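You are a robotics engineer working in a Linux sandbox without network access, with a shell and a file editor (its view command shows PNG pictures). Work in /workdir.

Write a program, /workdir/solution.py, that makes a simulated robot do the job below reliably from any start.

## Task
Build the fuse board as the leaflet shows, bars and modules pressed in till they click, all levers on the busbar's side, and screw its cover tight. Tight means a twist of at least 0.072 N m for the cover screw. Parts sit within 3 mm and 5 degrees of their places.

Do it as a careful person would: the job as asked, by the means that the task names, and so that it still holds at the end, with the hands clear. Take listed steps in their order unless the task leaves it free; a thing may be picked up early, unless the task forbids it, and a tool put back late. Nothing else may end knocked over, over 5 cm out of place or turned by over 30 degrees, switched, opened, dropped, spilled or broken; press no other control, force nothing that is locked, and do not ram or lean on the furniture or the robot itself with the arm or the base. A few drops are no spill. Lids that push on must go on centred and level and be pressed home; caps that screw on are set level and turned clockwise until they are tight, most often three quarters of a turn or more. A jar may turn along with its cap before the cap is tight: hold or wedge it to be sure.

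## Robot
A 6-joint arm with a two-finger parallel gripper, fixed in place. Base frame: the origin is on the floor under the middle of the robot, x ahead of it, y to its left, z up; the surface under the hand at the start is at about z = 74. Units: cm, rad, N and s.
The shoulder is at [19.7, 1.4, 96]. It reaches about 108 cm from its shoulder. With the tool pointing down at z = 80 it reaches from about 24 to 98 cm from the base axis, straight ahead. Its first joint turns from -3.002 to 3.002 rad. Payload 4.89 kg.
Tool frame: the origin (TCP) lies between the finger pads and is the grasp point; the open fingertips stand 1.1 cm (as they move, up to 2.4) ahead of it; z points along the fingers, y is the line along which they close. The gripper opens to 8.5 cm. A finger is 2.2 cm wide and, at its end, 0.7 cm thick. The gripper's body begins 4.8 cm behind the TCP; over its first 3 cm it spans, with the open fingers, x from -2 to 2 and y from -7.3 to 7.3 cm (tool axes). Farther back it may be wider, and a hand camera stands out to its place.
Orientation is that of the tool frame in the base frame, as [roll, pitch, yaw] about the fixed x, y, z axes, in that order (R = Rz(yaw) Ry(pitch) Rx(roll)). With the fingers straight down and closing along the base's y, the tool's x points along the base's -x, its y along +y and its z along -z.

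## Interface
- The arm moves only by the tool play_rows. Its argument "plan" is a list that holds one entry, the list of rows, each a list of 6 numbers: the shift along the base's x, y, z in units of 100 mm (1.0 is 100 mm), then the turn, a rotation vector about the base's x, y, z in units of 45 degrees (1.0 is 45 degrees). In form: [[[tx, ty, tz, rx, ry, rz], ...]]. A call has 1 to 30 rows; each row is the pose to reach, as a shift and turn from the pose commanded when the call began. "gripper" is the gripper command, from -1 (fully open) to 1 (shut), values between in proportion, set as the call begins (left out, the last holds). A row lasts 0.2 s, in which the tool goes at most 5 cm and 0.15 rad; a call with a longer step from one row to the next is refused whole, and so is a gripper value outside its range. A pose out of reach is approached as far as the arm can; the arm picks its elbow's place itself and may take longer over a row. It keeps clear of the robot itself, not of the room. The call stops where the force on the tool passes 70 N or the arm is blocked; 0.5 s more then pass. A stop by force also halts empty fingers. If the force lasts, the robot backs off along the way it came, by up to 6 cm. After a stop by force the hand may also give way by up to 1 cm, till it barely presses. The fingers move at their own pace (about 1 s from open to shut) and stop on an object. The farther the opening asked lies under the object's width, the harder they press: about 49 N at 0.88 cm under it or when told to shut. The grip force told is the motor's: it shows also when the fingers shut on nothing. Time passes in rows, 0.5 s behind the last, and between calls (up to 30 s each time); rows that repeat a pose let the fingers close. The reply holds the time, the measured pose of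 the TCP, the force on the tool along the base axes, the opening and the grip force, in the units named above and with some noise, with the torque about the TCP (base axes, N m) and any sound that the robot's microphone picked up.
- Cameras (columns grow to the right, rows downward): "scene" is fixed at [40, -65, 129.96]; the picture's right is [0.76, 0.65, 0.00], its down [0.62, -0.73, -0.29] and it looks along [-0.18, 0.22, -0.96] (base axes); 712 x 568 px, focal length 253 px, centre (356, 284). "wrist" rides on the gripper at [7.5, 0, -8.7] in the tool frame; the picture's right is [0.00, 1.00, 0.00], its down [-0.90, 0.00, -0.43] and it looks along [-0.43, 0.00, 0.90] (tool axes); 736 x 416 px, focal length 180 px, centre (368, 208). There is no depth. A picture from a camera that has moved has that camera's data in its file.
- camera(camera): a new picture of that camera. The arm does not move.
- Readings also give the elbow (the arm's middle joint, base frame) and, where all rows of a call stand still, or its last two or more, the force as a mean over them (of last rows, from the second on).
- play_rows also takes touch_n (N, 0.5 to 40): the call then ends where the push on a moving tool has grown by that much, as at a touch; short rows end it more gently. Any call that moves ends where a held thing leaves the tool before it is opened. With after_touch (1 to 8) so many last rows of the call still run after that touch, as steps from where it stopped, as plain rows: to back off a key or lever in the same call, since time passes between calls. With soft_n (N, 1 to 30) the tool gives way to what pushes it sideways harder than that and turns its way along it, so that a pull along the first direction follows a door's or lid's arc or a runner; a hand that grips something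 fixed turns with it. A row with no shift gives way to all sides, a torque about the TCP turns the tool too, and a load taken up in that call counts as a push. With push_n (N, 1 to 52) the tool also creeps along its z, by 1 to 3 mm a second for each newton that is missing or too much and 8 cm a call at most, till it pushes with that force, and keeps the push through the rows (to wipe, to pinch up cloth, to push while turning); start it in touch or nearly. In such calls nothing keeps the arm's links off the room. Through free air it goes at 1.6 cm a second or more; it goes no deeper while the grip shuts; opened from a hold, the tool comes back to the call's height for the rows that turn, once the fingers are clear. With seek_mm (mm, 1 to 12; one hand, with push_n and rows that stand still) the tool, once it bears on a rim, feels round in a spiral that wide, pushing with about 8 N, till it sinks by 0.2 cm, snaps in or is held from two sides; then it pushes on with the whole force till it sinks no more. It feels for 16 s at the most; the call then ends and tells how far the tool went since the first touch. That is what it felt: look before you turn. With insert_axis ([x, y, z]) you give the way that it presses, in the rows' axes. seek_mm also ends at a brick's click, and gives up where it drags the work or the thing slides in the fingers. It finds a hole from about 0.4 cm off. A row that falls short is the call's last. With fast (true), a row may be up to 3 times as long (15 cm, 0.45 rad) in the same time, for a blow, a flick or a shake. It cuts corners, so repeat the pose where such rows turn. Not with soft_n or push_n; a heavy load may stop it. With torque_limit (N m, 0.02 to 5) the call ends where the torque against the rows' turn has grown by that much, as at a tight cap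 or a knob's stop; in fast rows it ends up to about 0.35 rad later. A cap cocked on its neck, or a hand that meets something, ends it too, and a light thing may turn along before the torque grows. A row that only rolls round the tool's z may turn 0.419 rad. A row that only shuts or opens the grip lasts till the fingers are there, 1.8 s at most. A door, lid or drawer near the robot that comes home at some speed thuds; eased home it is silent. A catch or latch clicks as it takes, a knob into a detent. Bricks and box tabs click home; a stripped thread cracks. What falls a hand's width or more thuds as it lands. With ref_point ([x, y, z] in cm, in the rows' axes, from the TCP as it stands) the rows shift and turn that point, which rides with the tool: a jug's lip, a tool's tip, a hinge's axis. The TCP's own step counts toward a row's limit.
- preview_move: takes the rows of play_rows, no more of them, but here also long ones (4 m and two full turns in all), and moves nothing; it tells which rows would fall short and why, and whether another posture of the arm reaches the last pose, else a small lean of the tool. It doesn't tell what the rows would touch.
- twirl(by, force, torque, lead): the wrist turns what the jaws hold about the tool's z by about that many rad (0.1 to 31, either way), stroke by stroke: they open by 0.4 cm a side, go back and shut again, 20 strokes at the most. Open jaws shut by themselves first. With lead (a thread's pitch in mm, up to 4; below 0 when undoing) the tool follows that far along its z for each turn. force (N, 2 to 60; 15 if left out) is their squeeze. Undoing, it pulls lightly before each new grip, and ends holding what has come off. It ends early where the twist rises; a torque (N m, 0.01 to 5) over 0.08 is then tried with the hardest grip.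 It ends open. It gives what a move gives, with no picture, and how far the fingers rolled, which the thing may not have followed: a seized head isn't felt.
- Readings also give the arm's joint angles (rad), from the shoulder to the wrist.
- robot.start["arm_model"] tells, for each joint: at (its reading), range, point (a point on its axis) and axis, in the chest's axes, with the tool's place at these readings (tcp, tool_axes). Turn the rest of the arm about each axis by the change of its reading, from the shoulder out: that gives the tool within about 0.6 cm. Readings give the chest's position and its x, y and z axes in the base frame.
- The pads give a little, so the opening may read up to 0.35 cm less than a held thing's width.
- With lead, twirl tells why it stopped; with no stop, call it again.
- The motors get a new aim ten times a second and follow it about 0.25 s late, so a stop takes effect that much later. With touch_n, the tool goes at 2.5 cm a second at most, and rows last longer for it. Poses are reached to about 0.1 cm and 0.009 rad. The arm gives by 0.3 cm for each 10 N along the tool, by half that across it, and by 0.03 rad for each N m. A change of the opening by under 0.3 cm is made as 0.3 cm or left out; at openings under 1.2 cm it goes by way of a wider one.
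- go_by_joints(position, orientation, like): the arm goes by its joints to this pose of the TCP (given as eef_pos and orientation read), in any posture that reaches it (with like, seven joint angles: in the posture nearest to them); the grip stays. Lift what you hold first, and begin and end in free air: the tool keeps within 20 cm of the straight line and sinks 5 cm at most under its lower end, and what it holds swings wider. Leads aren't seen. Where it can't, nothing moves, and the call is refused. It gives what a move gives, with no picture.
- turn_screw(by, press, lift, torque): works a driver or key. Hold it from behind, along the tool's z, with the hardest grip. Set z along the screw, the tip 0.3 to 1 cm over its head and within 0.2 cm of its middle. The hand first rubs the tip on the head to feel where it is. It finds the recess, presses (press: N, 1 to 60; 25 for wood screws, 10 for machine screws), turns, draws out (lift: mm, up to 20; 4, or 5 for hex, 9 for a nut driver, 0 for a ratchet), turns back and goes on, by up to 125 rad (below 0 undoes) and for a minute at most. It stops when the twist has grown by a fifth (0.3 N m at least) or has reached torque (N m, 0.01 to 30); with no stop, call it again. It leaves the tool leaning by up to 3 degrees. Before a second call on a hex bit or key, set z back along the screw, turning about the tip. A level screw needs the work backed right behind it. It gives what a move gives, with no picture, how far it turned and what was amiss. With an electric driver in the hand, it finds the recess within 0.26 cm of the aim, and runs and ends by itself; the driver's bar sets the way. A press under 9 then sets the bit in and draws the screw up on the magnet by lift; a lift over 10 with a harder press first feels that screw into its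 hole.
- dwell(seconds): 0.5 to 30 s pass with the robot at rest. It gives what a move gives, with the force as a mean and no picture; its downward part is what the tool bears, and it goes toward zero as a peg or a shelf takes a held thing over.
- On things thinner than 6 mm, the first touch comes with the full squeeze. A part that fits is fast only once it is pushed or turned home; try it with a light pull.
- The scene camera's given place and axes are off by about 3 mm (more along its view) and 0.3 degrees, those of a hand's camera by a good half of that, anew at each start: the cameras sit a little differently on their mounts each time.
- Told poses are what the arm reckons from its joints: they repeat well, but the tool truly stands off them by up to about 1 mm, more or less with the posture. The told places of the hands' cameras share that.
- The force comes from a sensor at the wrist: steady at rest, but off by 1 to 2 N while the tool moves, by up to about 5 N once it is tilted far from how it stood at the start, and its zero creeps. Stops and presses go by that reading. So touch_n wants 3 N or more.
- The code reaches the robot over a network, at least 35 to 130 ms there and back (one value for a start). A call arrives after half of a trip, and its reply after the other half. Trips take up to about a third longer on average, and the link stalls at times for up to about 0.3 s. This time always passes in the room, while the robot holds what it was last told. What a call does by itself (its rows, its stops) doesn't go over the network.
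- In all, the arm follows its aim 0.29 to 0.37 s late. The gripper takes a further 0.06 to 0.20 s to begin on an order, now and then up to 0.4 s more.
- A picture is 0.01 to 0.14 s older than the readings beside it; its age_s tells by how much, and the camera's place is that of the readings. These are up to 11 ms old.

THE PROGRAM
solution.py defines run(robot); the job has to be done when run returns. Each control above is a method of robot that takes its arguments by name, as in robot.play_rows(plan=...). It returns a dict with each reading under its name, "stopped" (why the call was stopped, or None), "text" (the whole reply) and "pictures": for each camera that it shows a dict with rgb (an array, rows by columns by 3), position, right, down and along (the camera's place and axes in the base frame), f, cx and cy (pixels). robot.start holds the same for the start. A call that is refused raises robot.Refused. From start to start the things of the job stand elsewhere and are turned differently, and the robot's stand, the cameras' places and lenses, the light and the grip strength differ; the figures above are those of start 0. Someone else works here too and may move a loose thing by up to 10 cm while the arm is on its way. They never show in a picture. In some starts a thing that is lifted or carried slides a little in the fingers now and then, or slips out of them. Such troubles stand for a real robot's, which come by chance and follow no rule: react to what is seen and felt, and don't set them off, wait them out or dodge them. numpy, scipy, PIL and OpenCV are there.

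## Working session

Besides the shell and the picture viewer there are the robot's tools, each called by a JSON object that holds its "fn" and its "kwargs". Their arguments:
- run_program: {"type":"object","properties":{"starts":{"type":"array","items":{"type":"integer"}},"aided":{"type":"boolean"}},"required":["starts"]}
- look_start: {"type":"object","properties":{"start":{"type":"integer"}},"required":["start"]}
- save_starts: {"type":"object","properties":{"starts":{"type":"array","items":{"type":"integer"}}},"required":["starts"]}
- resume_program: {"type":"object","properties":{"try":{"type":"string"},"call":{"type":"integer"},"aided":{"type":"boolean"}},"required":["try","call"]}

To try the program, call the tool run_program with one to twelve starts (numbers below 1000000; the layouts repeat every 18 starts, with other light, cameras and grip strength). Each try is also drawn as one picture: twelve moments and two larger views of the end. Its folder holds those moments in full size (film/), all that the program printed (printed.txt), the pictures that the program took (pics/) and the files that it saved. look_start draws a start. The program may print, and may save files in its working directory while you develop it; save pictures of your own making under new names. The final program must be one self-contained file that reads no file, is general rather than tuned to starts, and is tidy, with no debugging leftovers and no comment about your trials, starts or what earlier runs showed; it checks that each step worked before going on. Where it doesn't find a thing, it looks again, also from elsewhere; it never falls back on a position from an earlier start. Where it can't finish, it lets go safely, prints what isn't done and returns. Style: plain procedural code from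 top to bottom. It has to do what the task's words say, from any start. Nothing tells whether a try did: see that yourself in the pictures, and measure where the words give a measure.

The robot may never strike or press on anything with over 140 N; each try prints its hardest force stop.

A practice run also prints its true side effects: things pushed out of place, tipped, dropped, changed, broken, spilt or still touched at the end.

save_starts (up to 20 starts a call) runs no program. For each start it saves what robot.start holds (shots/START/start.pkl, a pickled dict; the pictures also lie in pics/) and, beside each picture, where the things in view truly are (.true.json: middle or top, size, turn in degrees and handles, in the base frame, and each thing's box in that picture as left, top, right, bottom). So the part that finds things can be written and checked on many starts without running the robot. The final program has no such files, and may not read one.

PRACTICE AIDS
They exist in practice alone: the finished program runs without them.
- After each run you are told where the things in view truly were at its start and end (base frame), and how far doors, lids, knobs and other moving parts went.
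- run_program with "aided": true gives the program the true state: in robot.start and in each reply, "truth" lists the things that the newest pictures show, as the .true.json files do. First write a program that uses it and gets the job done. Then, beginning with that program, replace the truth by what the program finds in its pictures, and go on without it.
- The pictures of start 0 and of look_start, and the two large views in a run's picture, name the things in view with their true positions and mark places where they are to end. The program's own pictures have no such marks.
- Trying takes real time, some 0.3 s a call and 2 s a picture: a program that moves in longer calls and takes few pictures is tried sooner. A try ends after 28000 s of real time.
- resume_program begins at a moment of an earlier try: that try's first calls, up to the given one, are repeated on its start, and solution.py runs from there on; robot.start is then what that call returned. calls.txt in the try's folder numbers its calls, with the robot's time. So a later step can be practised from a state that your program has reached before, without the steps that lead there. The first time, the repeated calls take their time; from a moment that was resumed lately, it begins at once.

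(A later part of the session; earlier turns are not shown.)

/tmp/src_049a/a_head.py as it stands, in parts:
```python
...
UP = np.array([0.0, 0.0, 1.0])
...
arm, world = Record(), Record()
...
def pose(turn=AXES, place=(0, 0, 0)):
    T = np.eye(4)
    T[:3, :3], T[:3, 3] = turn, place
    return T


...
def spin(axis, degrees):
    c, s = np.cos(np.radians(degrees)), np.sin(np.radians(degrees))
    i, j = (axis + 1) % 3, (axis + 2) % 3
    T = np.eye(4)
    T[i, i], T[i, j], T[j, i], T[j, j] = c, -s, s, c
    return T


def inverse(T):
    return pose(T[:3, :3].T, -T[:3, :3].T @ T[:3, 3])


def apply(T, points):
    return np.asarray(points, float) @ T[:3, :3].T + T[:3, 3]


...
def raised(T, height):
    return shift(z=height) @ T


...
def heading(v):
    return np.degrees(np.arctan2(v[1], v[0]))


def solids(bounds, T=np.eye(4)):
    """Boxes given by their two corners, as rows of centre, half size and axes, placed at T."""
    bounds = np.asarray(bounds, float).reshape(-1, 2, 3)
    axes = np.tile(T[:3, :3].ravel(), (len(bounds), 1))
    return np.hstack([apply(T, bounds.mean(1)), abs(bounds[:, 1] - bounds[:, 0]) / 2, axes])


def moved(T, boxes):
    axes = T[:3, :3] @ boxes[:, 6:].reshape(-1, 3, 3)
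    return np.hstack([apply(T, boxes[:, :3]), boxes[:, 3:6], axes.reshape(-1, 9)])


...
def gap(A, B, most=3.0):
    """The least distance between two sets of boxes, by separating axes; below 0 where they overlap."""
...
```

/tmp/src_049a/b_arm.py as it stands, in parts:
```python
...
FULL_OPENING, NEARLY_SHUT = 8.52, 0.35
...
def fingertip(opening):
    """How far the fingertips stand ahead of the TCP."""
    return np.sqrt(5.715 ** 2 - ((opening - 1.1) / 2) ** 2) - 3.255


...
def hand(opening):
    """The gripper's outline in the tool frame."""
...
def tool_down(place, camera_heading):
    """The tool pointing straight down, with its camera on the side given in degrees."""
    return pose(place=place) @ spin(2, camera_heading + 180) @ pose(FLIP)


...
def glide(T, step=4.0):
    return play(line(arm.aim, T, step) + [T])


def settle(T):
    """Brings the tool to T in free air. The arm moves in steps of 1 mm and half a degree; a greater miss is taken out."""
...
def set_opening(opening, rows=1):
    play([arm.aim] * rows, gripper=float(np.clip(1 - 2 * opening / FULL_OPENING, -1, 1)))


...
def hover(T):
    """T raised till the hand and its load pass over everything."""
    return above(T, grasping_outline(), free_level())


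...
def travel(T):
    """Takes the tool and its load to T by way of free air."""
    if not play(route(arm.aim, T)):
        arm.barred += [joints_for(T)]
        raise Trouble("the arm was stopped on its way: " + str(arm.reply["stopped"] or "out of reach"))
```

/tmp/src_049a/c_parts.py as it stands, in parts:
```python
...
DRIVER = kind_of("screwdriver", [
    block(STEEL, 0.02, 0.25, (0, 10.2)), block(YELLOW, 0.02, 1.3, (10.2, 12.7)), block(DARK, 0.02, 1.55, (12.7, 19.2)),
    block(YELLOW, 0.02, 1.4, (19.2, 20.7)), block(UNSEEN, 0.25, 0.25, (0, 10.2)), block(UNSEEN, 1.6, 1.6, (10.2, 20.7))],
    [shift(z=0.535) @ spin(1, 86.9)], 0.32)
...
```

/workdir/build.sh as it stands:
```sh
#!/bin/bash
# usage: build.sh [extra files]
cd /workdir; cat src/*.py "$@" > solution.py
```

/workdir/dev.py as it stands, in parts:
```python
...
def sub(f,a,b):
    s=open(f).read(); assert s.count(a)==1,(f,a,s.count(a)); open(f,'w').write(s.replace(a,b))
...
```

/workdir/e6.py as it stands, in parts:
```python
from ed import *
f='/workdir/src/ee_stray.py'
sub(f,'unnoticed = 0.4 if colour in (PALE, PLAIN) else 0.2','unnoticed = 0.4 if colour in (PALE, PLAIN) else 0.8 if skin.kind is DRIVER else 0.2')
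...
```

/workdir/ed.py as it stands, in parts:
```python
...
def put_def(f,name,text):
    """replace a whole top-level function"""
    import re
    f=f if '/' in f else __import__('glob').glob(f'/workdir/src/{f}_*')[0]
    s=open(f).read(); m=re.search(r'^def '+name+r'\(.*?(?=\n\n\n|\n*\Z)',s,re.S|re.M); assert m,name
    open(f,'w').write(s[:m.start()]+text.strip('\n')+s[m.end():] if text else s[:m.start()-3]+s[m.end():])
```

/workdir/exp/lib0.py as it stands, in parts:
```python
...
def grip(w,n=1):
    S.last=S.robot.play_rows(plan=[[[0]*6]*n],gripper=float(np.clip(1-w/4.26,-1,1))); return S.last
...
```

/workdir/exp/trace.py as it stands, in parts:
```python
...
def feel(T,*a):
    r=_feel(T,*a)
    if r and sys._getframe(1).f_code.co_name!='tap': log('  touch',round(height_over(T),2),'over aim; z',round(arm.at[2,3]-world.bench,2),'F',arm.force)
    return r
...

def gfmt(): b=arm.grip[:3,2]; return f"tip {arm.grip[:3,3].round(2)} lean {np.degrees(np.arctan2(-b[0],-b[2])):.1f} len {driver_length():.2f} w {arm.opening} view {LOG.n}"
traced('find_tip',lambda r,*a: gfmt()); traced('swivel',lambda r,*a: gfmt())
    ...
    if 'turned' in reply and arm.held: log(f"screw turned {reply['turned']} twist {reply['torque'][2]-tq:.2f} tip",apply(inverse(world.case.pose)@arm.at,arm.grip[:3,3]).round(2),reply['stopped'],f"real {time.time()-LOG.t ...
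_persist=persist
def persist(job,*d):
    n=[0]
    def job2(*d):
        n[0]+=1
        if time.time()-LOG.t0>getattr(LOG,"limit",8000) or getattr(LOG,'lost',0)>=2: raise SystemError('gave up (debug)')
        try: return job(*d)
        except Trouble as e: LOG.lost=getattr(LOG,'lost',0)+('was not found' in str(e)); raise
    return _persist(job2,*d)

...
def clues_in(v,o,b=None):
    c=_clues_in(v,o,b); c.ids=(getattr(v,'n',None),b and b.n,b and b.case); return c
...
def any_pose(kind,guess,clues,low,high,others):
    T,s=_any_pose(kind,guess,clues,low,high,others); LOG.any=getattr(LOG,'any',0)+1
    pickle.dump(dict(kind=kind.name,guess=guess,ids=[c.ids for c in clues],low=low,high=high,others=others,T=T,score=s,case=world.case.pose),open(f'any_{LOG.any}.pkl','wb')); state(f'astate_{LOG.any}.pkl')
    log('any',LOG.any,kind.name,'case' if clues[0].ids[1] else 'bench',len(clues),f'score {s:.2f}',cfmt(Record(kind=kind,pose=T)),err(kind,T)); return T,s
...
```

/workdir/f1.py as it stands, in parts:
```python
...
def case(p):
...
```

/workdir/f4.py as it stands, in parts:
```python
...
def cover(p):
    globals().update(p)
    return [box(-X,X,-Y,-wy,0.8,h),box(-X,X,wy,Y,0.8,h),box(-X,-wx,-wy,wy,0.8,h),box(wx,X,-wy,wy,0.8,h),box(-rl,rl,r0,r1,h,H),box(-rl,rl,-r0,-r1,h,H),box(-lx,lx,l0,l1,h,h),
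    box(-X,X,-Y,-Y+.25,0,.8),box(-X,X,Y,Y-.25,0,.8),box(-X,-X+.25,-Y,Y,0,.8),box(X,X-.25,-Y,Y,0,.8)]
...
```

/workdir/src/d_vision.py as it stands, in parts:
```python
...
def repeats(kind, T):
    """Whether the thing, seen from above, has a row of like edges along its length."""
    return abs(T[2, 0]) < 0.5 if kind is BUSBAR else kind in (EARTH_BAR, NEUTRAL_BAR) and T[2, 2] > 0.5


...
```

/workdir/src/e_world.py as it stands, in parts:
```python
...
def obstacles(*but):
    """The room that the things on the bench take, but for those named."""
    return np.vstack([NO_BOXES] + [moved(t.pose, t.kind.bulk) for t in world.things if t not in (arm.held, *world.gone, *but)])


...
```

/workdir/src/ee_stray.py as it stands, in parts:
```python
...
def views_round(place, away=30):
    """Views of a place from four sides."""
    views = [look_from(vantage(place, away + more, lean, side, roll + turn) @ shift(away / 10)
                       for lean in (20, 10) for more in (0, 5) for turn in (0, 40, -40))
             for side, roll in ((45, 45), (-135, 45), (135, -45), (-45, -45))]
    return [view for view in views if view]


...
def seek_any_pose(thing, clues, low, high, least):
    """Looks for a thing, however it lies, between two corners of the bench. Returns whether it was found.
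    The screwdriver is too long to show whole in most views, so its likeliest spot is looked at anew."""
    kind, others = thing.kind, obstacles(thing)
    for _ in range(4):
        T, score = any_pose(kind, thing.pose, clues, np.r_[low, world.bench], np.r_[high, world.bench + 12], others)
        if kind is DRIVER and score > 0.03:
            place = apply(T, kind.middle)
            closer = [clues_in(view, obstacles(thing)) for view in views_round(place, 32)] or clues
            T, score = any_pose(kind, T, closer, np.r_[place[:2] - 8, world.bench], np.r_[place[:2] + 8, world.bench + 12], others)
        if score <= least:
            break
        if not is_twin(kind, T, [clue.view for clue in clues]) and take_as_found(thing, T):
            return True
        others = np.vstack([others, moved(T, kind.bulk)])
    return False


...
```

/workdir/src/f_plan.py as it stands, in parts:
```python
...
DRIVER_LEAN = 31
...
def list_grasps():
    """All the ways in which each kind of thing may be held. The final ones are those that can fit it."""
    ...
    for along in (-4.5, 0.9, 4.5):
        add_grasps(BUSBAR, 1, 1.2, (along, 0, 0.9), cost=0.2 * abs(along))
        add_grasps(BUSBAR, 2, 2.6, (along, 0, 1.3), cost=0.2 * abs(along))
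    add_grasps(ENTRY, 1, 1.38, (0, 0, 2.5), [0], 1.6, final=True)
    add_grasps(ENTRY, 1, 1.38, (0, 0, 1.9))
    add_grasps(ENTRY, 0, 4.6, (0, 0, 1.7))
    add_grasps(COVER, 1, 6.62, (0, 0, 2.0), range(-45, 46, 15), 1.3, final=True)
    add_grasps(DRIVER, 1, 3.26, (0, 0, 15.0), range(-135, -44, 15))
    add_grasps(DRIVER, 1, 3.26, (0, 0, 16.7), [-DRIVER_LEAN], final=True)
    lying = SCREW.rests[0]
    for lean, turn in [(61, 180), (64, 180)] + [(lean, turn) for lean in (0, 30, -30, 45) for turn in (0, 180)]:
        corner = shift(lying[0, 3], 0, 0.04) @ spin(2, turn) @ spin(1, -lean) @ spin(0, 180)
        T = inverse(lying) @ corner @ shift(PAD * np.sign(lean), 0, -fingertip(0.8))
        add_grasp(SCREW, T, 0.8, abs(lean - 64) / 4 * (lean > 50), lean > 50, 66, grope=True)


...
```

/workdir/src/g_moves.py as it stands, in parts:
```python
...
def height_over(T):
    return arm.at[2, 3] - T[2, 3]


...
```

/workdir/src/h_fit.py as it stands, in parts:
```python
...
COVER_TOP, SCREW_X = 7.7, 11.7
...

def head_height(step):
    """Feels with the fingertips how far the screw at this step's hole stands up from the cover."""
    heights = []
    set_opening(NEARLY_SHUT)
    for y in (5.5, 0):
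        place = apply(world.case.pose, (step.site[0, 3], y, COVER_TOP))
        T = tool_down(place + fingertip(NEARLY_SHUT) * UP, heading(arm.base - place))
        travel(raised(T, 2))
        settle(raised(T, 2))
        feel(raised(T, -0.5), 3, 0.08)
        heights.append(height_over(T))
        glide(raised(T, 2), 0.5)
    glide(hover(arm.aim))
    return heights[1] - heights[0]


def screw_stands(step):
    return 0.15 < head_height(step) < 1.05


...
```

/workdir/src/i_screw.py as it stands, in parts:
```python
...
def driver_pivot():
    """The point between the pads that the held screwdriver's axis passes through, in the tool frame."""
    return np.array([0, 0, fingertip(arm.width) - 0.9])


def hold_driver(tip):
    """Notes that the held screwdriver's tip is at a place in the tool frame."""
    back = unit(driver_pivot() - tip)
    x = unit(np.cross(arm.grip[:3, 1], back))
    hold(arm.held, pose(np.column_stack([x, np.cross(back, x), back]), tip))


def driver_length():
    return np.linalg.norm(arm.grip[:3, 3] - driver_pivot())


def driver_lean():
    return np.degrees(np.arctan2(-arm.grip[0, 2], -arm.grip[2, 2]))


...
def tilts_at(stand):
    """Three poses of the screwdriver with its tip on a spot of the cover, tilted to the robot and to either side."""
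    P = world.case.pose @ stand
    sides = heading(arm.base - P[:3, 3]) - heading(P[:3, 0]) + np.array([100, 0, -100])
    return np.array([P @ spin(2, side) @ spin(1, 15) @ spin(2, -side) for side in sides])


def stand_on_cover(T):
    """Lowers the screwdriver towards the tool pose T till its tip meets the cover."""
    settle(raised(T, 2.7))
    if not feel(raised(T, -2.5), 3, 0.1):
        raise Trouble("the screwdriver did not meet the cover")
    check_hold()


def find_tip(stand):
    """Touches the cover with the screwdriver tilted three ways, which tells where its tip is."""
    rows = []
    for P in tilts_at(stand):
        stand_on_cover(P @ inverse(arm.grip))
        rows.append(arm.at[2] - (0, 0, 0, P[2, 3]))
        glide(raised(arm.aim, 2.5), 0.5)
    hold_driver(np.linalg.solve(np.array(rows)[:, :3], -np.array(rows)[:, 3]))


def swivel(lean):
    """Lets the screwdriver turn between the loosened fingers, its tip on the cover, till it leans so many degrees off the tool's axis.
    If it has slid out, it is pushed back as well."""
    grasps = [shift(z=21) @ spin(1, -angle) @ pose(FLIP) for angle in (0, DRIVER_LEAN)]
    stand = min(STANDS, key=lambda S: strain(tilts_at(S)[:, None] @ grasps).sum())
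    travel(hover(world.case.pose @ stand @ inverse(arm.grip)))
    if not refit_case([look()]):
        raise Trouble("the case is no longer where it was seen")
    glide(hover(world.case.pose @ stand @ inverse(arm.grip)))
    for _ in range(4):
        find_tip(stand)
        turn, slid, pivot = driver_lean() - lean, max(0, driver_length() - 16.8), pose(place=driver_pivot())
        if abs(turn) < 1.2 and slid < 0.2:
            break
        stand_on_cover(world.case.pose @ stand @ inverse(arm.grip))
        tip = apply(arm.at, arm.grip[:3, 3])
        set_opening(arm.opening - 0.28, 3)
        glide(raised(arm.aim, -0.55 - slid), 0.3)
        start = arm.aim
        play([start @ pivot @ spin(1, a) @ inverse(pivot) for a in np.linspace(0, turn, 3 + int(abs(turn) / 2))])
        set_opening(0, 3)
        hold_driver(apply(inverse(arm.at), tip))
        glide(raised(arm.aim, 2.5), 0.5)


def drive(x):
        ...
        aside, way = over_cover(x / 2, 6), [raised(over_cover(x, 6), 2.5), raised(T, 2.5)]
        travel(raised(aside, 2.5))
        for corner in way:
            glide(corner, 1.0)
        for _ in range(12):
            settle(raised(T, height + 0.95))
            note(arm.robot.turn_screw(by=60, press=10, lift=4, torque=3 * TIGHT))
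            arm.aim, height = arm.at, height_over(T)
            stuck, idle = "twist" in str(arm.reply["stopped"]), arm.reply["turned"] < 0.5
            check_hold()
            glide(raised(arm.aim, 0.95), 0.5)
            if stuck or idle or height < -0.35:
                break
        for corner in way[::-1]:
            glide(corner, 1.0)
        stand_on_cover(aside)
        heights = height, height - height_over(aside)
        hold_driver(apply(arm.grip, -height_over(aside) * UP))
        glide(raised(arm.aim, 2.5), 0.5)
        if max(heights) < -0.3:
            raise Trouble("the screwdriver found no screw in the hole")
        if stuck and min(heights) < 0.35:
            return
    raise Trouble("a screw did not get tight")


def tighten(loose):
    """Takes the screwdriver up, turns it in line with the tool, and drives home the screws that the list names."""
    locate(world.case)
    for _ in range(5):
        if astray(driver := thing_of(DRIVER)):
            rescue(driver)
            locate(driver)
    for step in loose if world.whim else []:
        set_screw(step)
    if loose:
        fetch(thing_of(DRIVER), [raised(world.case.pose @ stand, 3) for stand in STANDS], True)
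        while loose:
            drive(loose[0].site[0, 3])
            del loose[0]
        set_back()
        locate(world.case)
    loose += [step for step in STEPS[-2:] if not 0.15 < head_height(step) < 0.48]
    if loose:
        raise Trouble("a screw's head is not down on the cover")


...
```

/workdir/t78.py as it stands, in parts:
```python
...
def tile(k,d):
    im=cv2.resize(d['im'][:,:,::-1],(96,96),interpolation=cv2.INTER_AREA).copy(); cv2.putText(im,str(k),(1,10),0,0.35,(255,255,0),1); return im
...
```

```bash
cd /workdir && ./lg 048_start140 900 945 200; echo; ./lg 048_start147 1130 1170 200; echo; ./lg 046_start122 975 995 200;  ./lg 046_start120 1180 1196 200
```

```text
 900 pick screw w 0.86 grip 37.1
 902 grip [0.6] view 155 changed [0. 0. 0.] 0.0 
 905 touch 0.6 over aim; z 2.5 F [-0.4 0.2 0.3]
 912 confirm screw True view 156 [ 33.62 -56.56 74.42] yaw -120.0 up [-0.99 0. 0.17] 
 912 plan screw last True w 0.8 back [-0.28 -0. 0.96] open 2.4/1.4 to [ 57.16 -25.78 82.7 ] yaw 14.2 up [0. 0. 1.] q [-0.8 0.3 2.1 2.6 1.3 -1.1]
 915 refit screw True 0.6 view 157 moved [0. 0.] 0.0 
 921 touch 0.34 over aim; z 2.05 F [-2. -0.7 1.8]
 925 pick TROUBLE the fingers missed the screw
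 925 set_screw TROUBLE the fingers missed the screw
 926 recover done
 928 album 1 True [0.71, 0.71] view 158 moved [-0.05 0.02] 0.1 err [-0.12 -0.05 0. ] tyaw 134.0 tilt 0
 932 touch 0.47 over aim; z 10.12 F [-1.8 0.1 1.4]
 937 touch 0.47 over aim; z 10.12 F [-1.3 0.7 0.8]
 938 . [ 57.07 -25.8 84.2 ] F [-1.2 0.2 0.9] w 0.4 stopped in row 2: the force on the tool passed its limit at 70 N (the readings are from after the stop); the commanded pose is now the measured one [
 939 head_height 0.00
 941 confirm screw True view 159 [ 33.4 -55.85 74.42] yaw -160.0 up [-0.99 0. 0.17] 
 941 plan screw last True w 0.8 back [-0.28 -0. 0.96] open 2.4/1.4 to [ 57.1 -25.77 82.7 ] yaw -0.7 up [0. 0. 1.] q [-0.8 0.3 2.1 2.7 1.4 -0.8]
 944 refit screw True 0.71 view 160 moved [0. 0.] 0.0 

1131 pick screw w 0.89 grip 25.6
1133 grip [] view 185 changed [0. 0. 0.] 0.0 
1133 refit case True 0.57 view 185 moved [ 0.06 -0.03] 0.0 err [0.19 0.03 0. ] tyaw -137.0 tilt 0
1137 tap TROUBLE the screw slipped out of the fingers
1137 seat TROUBLE the screw slipped out of the fingers
1137 set_screw TROUBLE the screw slipped out of the fingers
1151 album 4 True [0.67, 0.67] view 189 moved [-0.05 0.03] 0.1 err [0.04 0.06 0. ] tyaw -137.0 tilt 0
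1151 any 1 screw case 4 score 0.22 [-11.2 -0.7 8.5] tilt 157 
1151 find_again screw True astray True [-11.2 -0.7 8.5] tilt 157
1151 recover done
1153 album 1 True [0.78, 0.78] view 190 moved [-0.01 0.01] 0.0 err [0.03 0.07 0. ] tyaw -137.0 tilt 0
1158 touch 0.5 over aim; z 10.15 F [-0.1 0. 0.2]
1159 . [ 80.9 -41.37 84.17] F [ 0.2 -0.6 -0.5] w 0.32 stopped in row 1: the force on the tool passed its limit at 70 N (the readings are from after the stop); the commanded pose is now the measured on
1164 touch 1.39 over aim; z 11.04 F [ 1. -0.2 0.7]
1166 head_height 0.89
1166 set_screw DONE screw t 2475 real 2159 cpu 125 mem 503

 977 confirm screwdriver True view 166 [69.56 -8.21 74.54] yaw 44.4 up [-1. 0. 0.05] 
 977 find_again screwdriver True astray False [ 15.4 -31.5 1.1] tilt 87
 977 plan screw last True w 0.8 back [-0.28 -0. 0.96] open 2.4/1.4 to [ 73.53 -42.36 82.7 ] yaw 74.6 up [0. 0. 1.] q [-0.8 0.9 0.9 1.7 1.3 -2.1]
 980 . [76.43 13.27 87.71] F [3.6 2.6 0.3] w 8.48 None []
 980 pick TROUBLE the arm was stopped on its way: out of reach
 980 set_screw TROUBLE the arm was stopped on its way: out of reach
 981 recover done
 984 refit case True 0.65 view 167 moved [-0.01 0. ] 0.1 err [-0.09 0.08 -0. ] tyaw 134.0 tilt 0
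 988 touch 0.45 over aim; z 10.08 F [1.5 1.5 1.9]
 989 . [ 68.86 -47.2 84.89] F [-0.8 -0.3 2.5] w 0.0 stopped in row 1: the force on the tool passed its limit at 108 N (the readings are from after the stop); the commanded pose is now the measured one
 993 touch 0.46 over aim; z 10.09 F [0.8 1.2 1.3]
 995 head_height 0.01
1180 pick cover w 6.8 grip 54.8
1182 grip [0.62, 0.65] view 211 changed [-0.06 -0.03 0. ] 0.0 err [-0.01 0.06 -0.02] tyaw 49.0 tilt 0
1182 refit case True 0.72 view 211 moved [-0.01 0. ] 0.0 err [-0.06 0.08 -0. ] tyaw 50.0 tilt 0
1186 tap 0.00 at [-0.01 -0.01 6.6 ] F [-0.8 -1.9 -2.8]
1193 . [ 65.51 -51.3 83.4 ] F [ 3.8 -3.1 10.1] w 6.8 stopped in row 2: the force on the tool passed its limit at 70 N (the readings are from after the stop); the commanded pose is now the measured one
1193 press False z 9.40
1193 seat cover h -0.23 off [-0.03 -0.15]
```

```bash
cd /workdir && cat runs/04[689]*/log.txt | grep "screw turned" | sed 's/.*\] //; s/ real.*//' | sed 's/[0-9.]\+/N/g' | sort | uniq -c | sort -rn | head; echo; grep -h "screw turned" runs/049_start128/log.txt | sed 's/  */ /g' | cut -c1-200 | head -30
```

```text
    103 None
     38 the twist has grown
     10 the bit has found no recess
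      4 it turns freely and follows no thread
      1 the bit has left its recess

 314 screw turned 14.277 twist -0.01 tip [11.71 -0.21 8.58] None real 913
 317 screw turned 12.654 twist -0.01 tip [11.72 -0.18 8.67] None real 1044
 321 screw turned 8.604 twist -0.03 tip [11.75 -0.23 9.12] None real 1154
 326 screw turned 0.297 twist -0.03 tip [11.84 -0.04 8.43] the twist has grown real 1188
 422 screw turned 8.43 twist 0.01 tip [-11.48 -0.08 8.62] None real 1527
 427 screw turned 14.085 twist -0.01 tip [-11.47 0. 8.51] None real 1605
 430 screw turned 1.588 twist 0.00 tip [-11.33 0.11 8.91] None real 1723
 434 screw turned 0.0 twist 0.00 tip [-11.59 0.22 8.59] the bit has found no recess real 1818
 527 screw turned 16.703 twist 0.01 tip [-10.06 -1.48 8.19] it turns freely and follows no thread real 2149
 532 screw turned 0.0 twist -0.02 tip [-11.8 -0.22 7.69] the bit has found no recess real 2224
 624 screw turned 4.381 twist -0.01 tip [-11.68 0.22 8.09] the bit has found no recess real 2541
 629 screw turned 1.623 twist -0.01 tip [-11.79 0.21 7.77] the twist has grown real 2594
```

```bash
cd /workdir && for r in 126 128 130 136 140; do echo == $r; grep -E "find_tip|swivel|drive |tighten" runs/049_start$r/log.txt | sed 's/  */ /g; s/view.*//' | cut -c1-100 | head -24; done
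```

```text
== 126
 291 find_tip tip [ 8.55 0.05 15.98] lean 30.5 len 16.86 w 3.34 
 307 find_tip tip [ 0.15 -0.05 18.06] lean 0.5 len 16.62 w 3.19 
 307 swivel tip [ 0.15 -0.05 18.06] lean 0.5 len 16.62 w 3.19 
 325 drive done
 340 find_tip tip [ 0.29 0.04 18.01] lean 1.0 len 16.57 w 3.19 
 340 swivel tip [ 0.29 0.04 18.01] lean 1.0 len 16.57 w 3.19 
 360 drive done
 377 find_tip tip [ 1.19 0.23 18.31] lean 4.0 len 16.91 w 3.19 
 395 find_tip tip [8.280e+00 1.000e-02 1.601e+01] lean 29.6 len 16.75 w 3.15 
 412 find_tip tip [ 8.57 0.04 15.82] lean 30.8 len 16.73 w 3.15 
 412 swivel tip [ 8.57 0.04 15.82] lean 30.8 len 16.73 w 3.15 
 446 tighten DONE t 1437 real 1721 cpu 61 mem 329
== 128
 291 find_tip tip [ 8.6 -0.07 15.87] lean 30.8 len 16.79 w 3.37 
 308 find_tip tip [-0.03 -0.09 17.95] lean -0.1 len 16.51 w 3.23 
 308 swivel tip [-0.03 -0.09 17.95] lean -0.1 len 16.51 w 3.23 
 332 drive done
 347 find_tip tip [ 0.09 0. 18.62] lean 0.3 len 17.17 w 3.19 
 369 find_tip tip [ 0.03 -0.04 18.63] lean 0.1 len 17.18 w 3.19 
 388 find_tip tip [-0.25 1.11 18.75] lean -0.8 len 17.34 w 3.19 
 407 find_tip tip [ 0.69 0.17 18.97] lean 2.3 len 17.53 w 3.19 
 415 swivel tip [ 0.08 0.31 18.93] lean 0.3 len 17.48 w 3.19 
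 456 find_tip tip [ 0.41 -0. 19.31] lean 1.3 len 17.87 w 3.19 
 477 find_tip tip [-0.04 0.28 19.13] lean -0.1 len 17.69 w 3.19 
 498 find_tip tip [-0.09 0.4 19.09] lean -0.3 len 17.65 w 3.19 
 514 find_tip tip [-0.22 0.6 19.05] lean -0.7 len 17.62 w 3.19 
 521 swivel tip [-0.16 0.83 19.02] lean -0.5 len 17.59 w 3.19 
 553 find_tip tip [ 0.42 0.34 19.03] lean 1.4 len 17.60 w 3.19 
 570 find_tip tip [ 0.08 0.5 18.97] lean 0.3 len 17.53 w 3.19 
 588 find_tip tip [-0.05 0.57 18.96] lean -0.2 len 17.52 w 3.19 
 608 find_tip tip [-0.07 0.55 18.94] lean -0.2 len 17.51 w 3.19 
 617 swivel tip [-1.000e-02 6.200e-01 1.892e+01] lean -0.0 len 17.49 w 3.19 
 635 drive done
 651 find_tip tip [ 0.57 0.11 19.34] lean 1.8 len 17.91 w 3.19 
 673 find_tip tip [ 8.25 -0.3 16.8 ] lean 28.2 len 17.44 w 3.19 
 691 find_tip tip [ 9.34 0.04 16.26] lean 32.2 len 17.51 w 3.19 
 708 find_tip tip [ 8.97 0.21 16.56] lean 30.7 len 17.58 w 3.19 
== 130
 355 find_tip tip [ 8.66 0.13 16.14] lean 30.5 len 17.06 w 3.36 
 371 find_tip tip [ 0.1 0.14 18.13] lean 0.3 len 16.68 w 3.23 
 371 swivel tip [ 0.1 0.14 18.13] lean 0.3 len 16.68 w 3.23 
 391 drive done
 404 find_tip tip [ 0.19 0.04 18.12] lean 0.6 len 16.68 w 3.21 
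 404 swivel tip [ 0.19 0.04 18.12] lean 0.6 len 16.68 w 3.21 
 429 drive done
 448 find_tip tip [ 0.16 0.08 18.03] lean 0.5 len 16.58 w 3.32 
 466 find_tip tip [ 8.77 0.1 15.98] lean 31.1 len 16.97 w 3.32 
 466 swivel tip [ 8.77 0.1 15.98] lean 31.1 len 16.97 w 3.32 
 500 tighten DONE t 1546 real 1793 cpu 68 mem 350
== 136
 286 find_tip tip [ 8.52 0.35 15.95] lean 30.4 len 16.82 w 3.36 
 302 find_tip tip [ 0.11 0.03 18.06] lean 0.4 len 16.62 w 3.28 
 302 swivel tip [ 0.11 0.03 18.06] lean 0.4 len 16.62 w 3.28 
 323 drive done
 335 find_tip tip [2.300e-01 1.000e-02 1.804e+01] lean 0.8 len 16.59 w 3.21 
 335 swivel tip [2.300e-01 1.000e-02 1.804e+01] lean 0.8 len 16.59 w 3.21 
 354 drive done
 369 find_tip tip [ 0.24 0.02 18. ] lean 0.8 len 16.56 w 3.21 
 389 find_tip tip [ 8.38 0.05 15.67] lean 30.5 len 16.50 w 3.21 
 389 swivel tip [ 8.38 0.05 15.67] lean 30.5 len 16.50 w 3.21 
 428 tighten DONE t 1388 real 1634 cpu 59 mem 313
== 140
 422 find_tip tip [ 8.47 0.5 16.03] lean 30.2 len 16.87 w 3.35 
 441 find_tip tip [ 0.69 -0.02 18.18] lean 2.4 len 16.74 w 3.28 
 458 find_tip tip [ 0.12 -0.07 18.19] lean 0.4 len 16.75 w 3.28 
 458 swivel tip [ 0.12 -0.07 18.19] lean 0.4 len 16.75 w 3.28 
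 502 find_tip tip [ 0.5 0.02 18.16] lean 1.7 len 16.72 w 3.2 
 521 find_tip tip [ 0.28 0.04 18.17] lean 1.0 len 16.72 w 3.2 
 521 swivel tip [ 0.28 0.04 18.17] lean 1.0 len 16.72 w 3.2 
 537 drive done
 553 find_tip tip [ 0.37 0.06 18.14] lean 1.3 len 16.70 w 3.2 
 576 find_tip tip [ 0.27 0.03 18.14] lean 0.9 len 16.70 w 3.2 
 576 swivel tip [ 0.27 0.03 18.14] lean 0.9 len 16.70 w 3.2 
 602 drive done
 617 find_tip tip [ 0.2 0.12 18.12] lean 0.7 len 16.68 w 3.2 
 633 find_tip tip [ 8.65 0.02 15.62] lean 31.4 len 16.60 w 3.17 
 633 swivel tip [ 8.65 0.02 15.62] lean 31.4 len 16.60 w 3.17 
 668 tighten DONE t 2171 real 2562 cpu 63 mem 321
```

```bash
cd /workdir && for d in runs/04[689]*; do echo -n "$(basename $d): "; grep -E " touch | head_height " $d/log.txt | awk '{ if ($2=="touch") {a=b; b=$3} else printf "%s/%s ", a-0.5, b-0.5 }'; echo; done | cut -c1-200 | grep "/"
```

```text
046_start120: -0.04/0.83 -0.04/-0.04 -0.04/-0.05 -0.03/0.84 -0.06/0.35 -0.06/0.35 
046_start121: -0.08/0.82 -0.08/0.83 -0.08/0.34 -0.07/0.32 
046_start122: -0.04/0.86 -0.05/-0.04 -0.03/-0.04 -0.04/-0.06 -0.04/-0.04 -0.02/-0.04 -0.05/-0.03 
046_start123: -0.02/0.83 -0.04/0.86 -0.01/0.83 -0.03/0.82 -0.04/0.83 -0.02/0.85 -0.04/0.35 -0.04/0.36 
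046_start124: 0.1/0.82 -0.06/0.84 -0.06/0.33 -0.06/0.33 
046_start125: -0.06/-0.07 -0.06/0.81 -0.07/-0.07 -0.05/-0.06 -0.07/-0.06 -0.06/-0.06 -0.07/-0.04 -0.07/-0.05 
046_start127: -0.04/0.85 0/0.86 -0.03/0.37 -0.02/0.39 
046_start129: -0.01/0.87 0/-0.01 -0.01/-0.01 -0.01/-0.01 -0.01/0 -0.01/-0.01 0/-0.01 
046_start131: -0.02/0.86 -0.01/0.87 -0.02/0.38 -0.02/0.39 
046_start133: -0.03/0.84 -0.03/0.83 -0.05/0.36 -0.04/0.35 
048_start126: -0.08/-0.04 -0.05/0.81 -0.08/0.8 -0.05/0.33 -0.05/0.33 
048_start128: -0.05/-0.03 -0.04/0.84 -0.03/0.86 -0.06/0.35 
048_start130: -0.01/0.86 -0.02/-0.01 -0.03/0 -0.02/0.83 -0.01/0.86 -0.01/0.85 0.01/0.86 -0.01/0.86 0/0.86 0/0.86 -0.03/0.85 -0.01/0.84 0.01/0.49 0/0.86 -0.01/0.46 0.01/0.83 
048_start132: -0.05/0.83 -0.05/0.83 -0.05/0.33 -0.05/0.33 
048_start134: -0.05/0.82 -0.04/-0.04 -0.08/-0.04 -0.05/0.82 -0.03/0.33 -0.07/0.33 
048_start135: -0.03/0.84 -0.02/-0.04 -0.06/0.85 -0.03/0.34 -0.05/0.36 
048_start136: -0.09/-0.09 -0.08/-0.1 -0.09/-0.09 -0.11/-0.1 -0.1/-0.09 -0.09/-0.07 
048_start140: -0.03/-0.03 -0.01/-0.02 -0.03/0.84 -0.04/-0.02 -0.03/-0.06 -0.05/-0.06 -0.04/-0.05 -0.03/-0.04 -0.05/-0.03 
048_start143: -0.05/0.81 -0.04/0.82 -0.04/0.31 -0.05/0.33 
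048_start147: 0.01/0.87 0/0.89 0.01/0.4 0.01/0.4 
049_start126: -0.04/0.82 -0.05/0.82 -0.06/0.34 -0.05/0.33 
049_start128: -0.05/0.83 -0.04/0.82 -0.03/0.36 -0.02/0.39 
049_start130: -0.01/0.87 -0.03/-0.02 -0.01/0.87 -0.01/0.4 0/0.37 
049_start135: -0.04/-0.03 0.11/0.22 0.12/0.24 0.14/0.24 0.12/0.23 0.14/0.27 0.15/0.26 0.13/0.26 0.14/0.26 0.14/0.26 
049_start136: -0.1/0.77 -0.13/0.78 -0.09/0.31 -0.12/0.3 
049_start140: -0.03/0.84 -0.04/0.02 -0.05/0.82 -0.04/0.33 -0.02/0.37 
```

```bash
cd /workdir && cp -r src /tmp/src_049b && cat ed.py && cat > e1.py <<'E'
from ed import *
sub('/workdir/src/ee_stray.py','''        if kind is DRIVER and score > 0.03:
            place = apply(T, kind.middle)
            closer = [clues_in(view, obstacles(thing)) for view in views_round(place, 32)] or clues
            T, score = any_pose(kind, T, closer, np.r_[place[:2] - 8, world.bench], np.r_[place[:2] + 8, world.bench + 12], others)
''','''        if kind is DRIVER and 0.03 < score < 0.2:
            place = apply(T, kind.middle)
            closer = [clues_in(view, obstacles(thing)) for view in views_round(place, 32)] or clues
            again = any_pose(kind, T, closer, np.r_[place[:2] - 8, world.bench], np.r_[place[:2] + 8, world.bench + 12], others)
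            T, score = again if again[1] > score else (T, score)
''')
sub('/workdir/src/ee_stray.py','so its likeliest spot is looked at anew."""','so a doubtful spot is looked at anew."""')
sub('f','(0, 0, 16.7), [-DRIVER_LEAN]','(0, 0, 16.0), [-DRIVER_LEAN]')
put_def('i','find_tip','''def find_tip(stand):
    """Touches the cover with the screwdriver tilted three ways, which tells where its tip is.
    It may slide in the fingers, so this goes on till a touch repeats."""
    rows = []
    for P in np.tile(tilts_at(stand), (3, 1, 1)):
        stand_on_cover(P @ inverse(arm.grip))
        rows.append(arm.at[2] - (0, 0, 0, P[2, 3]))
        glide(raised(arm.aim, 2.5), 0.5)
        if len(rows) > 3:
            tip = np.linalg.solve(np.array(rows)[-3:, :3], -np.array(rows)[-3:, 3])
            if abs(rows[-4] @ (*tip, 1)) < 0.08:
                break
    hold_driver(tip)
''')
sub('i',''' degrees off the tool's axis.
    If it has slid out, it is pushed back as well."""''',''' degrees off the tool's axis."""''')
sub('i','''        turn, slid, pivot = driver_lean() - lean, max(0, driver_length() - 16.8), pose(place=driver_pivot())
        if abs(turn) < 1.2 and slid < 0.2:''','''        turn, pivot = driver_lean() - lean, pose(place=driver_pivot())
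        if abs(turn) < 1.2:''')
sub('i','-0.55 - slid','-0.55')
sub('i','''def driver_length():
    return np.linalg.norm(arm.grip[:3, 3] - driver_pivot())


''','')
sub('i','''            stuck, idle = "twist" in str(arm.reply["stopped"]), arm.reply["turned"] < 0.5
''','''            reason, idle = arm.reply["stopped"], arm.reply["turned"] < 0.5
''')
sub('i','if stuck or idle or height < -0.35:','if reason or idle or height < -0.35:')
sub('i','if stuck and min(heights) < 0.35:','if "twist" in str(reason) and min(heights) < 0.35:')
put_def('h','head_height','''def head_height(step):
    """Feels with the fingertips how far the screw at this step's hole stands up from the cover. They stop just short of the cover."""
    place = apply(world.case.pose, (step.site[0, 3], 0, COVER_TOP))
    T = tool_down(place + fingertip(NEARLY_SHUT) * UP, heading(arm.base - place))
    set_opening(NEARLY_SHUT)
    travel(raised(T, 2))
    settle(raised(T, 2))
    feel(raised(T, 0.1), 3, 0.08)
    height = height_over(T)
    glide(raised(T, 2), 0.5)
    glide(hover(arm.aim))
    return height
''')
sub('h','0.15 < head_height(step) < 1.05','0.22 < head_height(step) < 1.05')
sub('i','0.15 < head_height(step) < 0.48','0.22 < head_height(step) < 0.47')
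s=open('exp/trace.py').read()
s=s.replace("len {driver_length():.2f}","len {np.linalg.norm(arm.grip[:3,3]-driver_pivot()):.2f}")
s=s.replace("raise SystemError('gave up (debug)')","raise GaveUp()")
s=s.replace("    return _persist(job2,*d)","    try: return _persist(job2,*d)\n    except GaveUp: print('gave up (debug)'); return False")
s=s.replace("_persist=persist","class GaveUp(Exception): pass\n_persist=persist")
open('exp/trace.py','w').write(s)
E
python e1.py && cat > t101.py <<'E'
from dev import *
list_grasps()
for g in DRIVER.grasps:
    if g.final: print(g.pose[:3,3].round(2), g.rests, g.cost)
# clearance of the butt when in line
for L in (16.7,16.0,15.5):
    T=pose(place=(0,0,fingertip(3.26)-0.9+L))@spin(1,180)
    print(L, gap(hand(3.3)[2:],moved(T,DRIVER.bulk)), gap(solids([(-2,-4.2,-10.3),(2,4.2,-4.8)]),moved(T,DRIVER.bulk)))
E
python t101.py
```

```text
def sub(f,a,b):
    f=f if '/' in f else __import__('glob').glob(f'/workdir/src/{f}_*')[0]
    s=open(f).read(); assert s.count(a)==1,(f,a,s.count(a)); open(f,'w').write(s.replace(a,b))
def put_def(f,name,text):
    """replace a whole top-level function"""
    import re
    f=f if '/' in f else __import__('glob').glob(f'/workdir/src/{f}_*')[0]
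    s=open(f).read(); m=re.search(r'^def '+name+r'\(.*?(?=\n\n\n|\n*\Z)',s,re.S|re.M); assert m,name
    open(f,'w').write(s[:m.start()]+text.strip('\n')+s[m.end():] if text else s[:m.start()-3]+s[m.end():])
[-0.92  0.   17.26] [np.True_] 2.066666666666667
16.7 0.04999999999999982 2.2570250355820782
16.0 -0.053156236418390186 1.557025035582079
15.5 -0.14550620649883464 1.057025035582079
```

```bash
cd /workdir && python -c "
from ed import *
sub('f','(0, 0, 16.0), [-DRIVER_LEAN]','(0, 0, 16.2), [-DRIVER_LEAN]')" && ./build.sh exp/trace.py && python -c "import solution"; df -h /workdir | tail -1
```

```text
/dev/vda        252G   17G   65G  21% /
```

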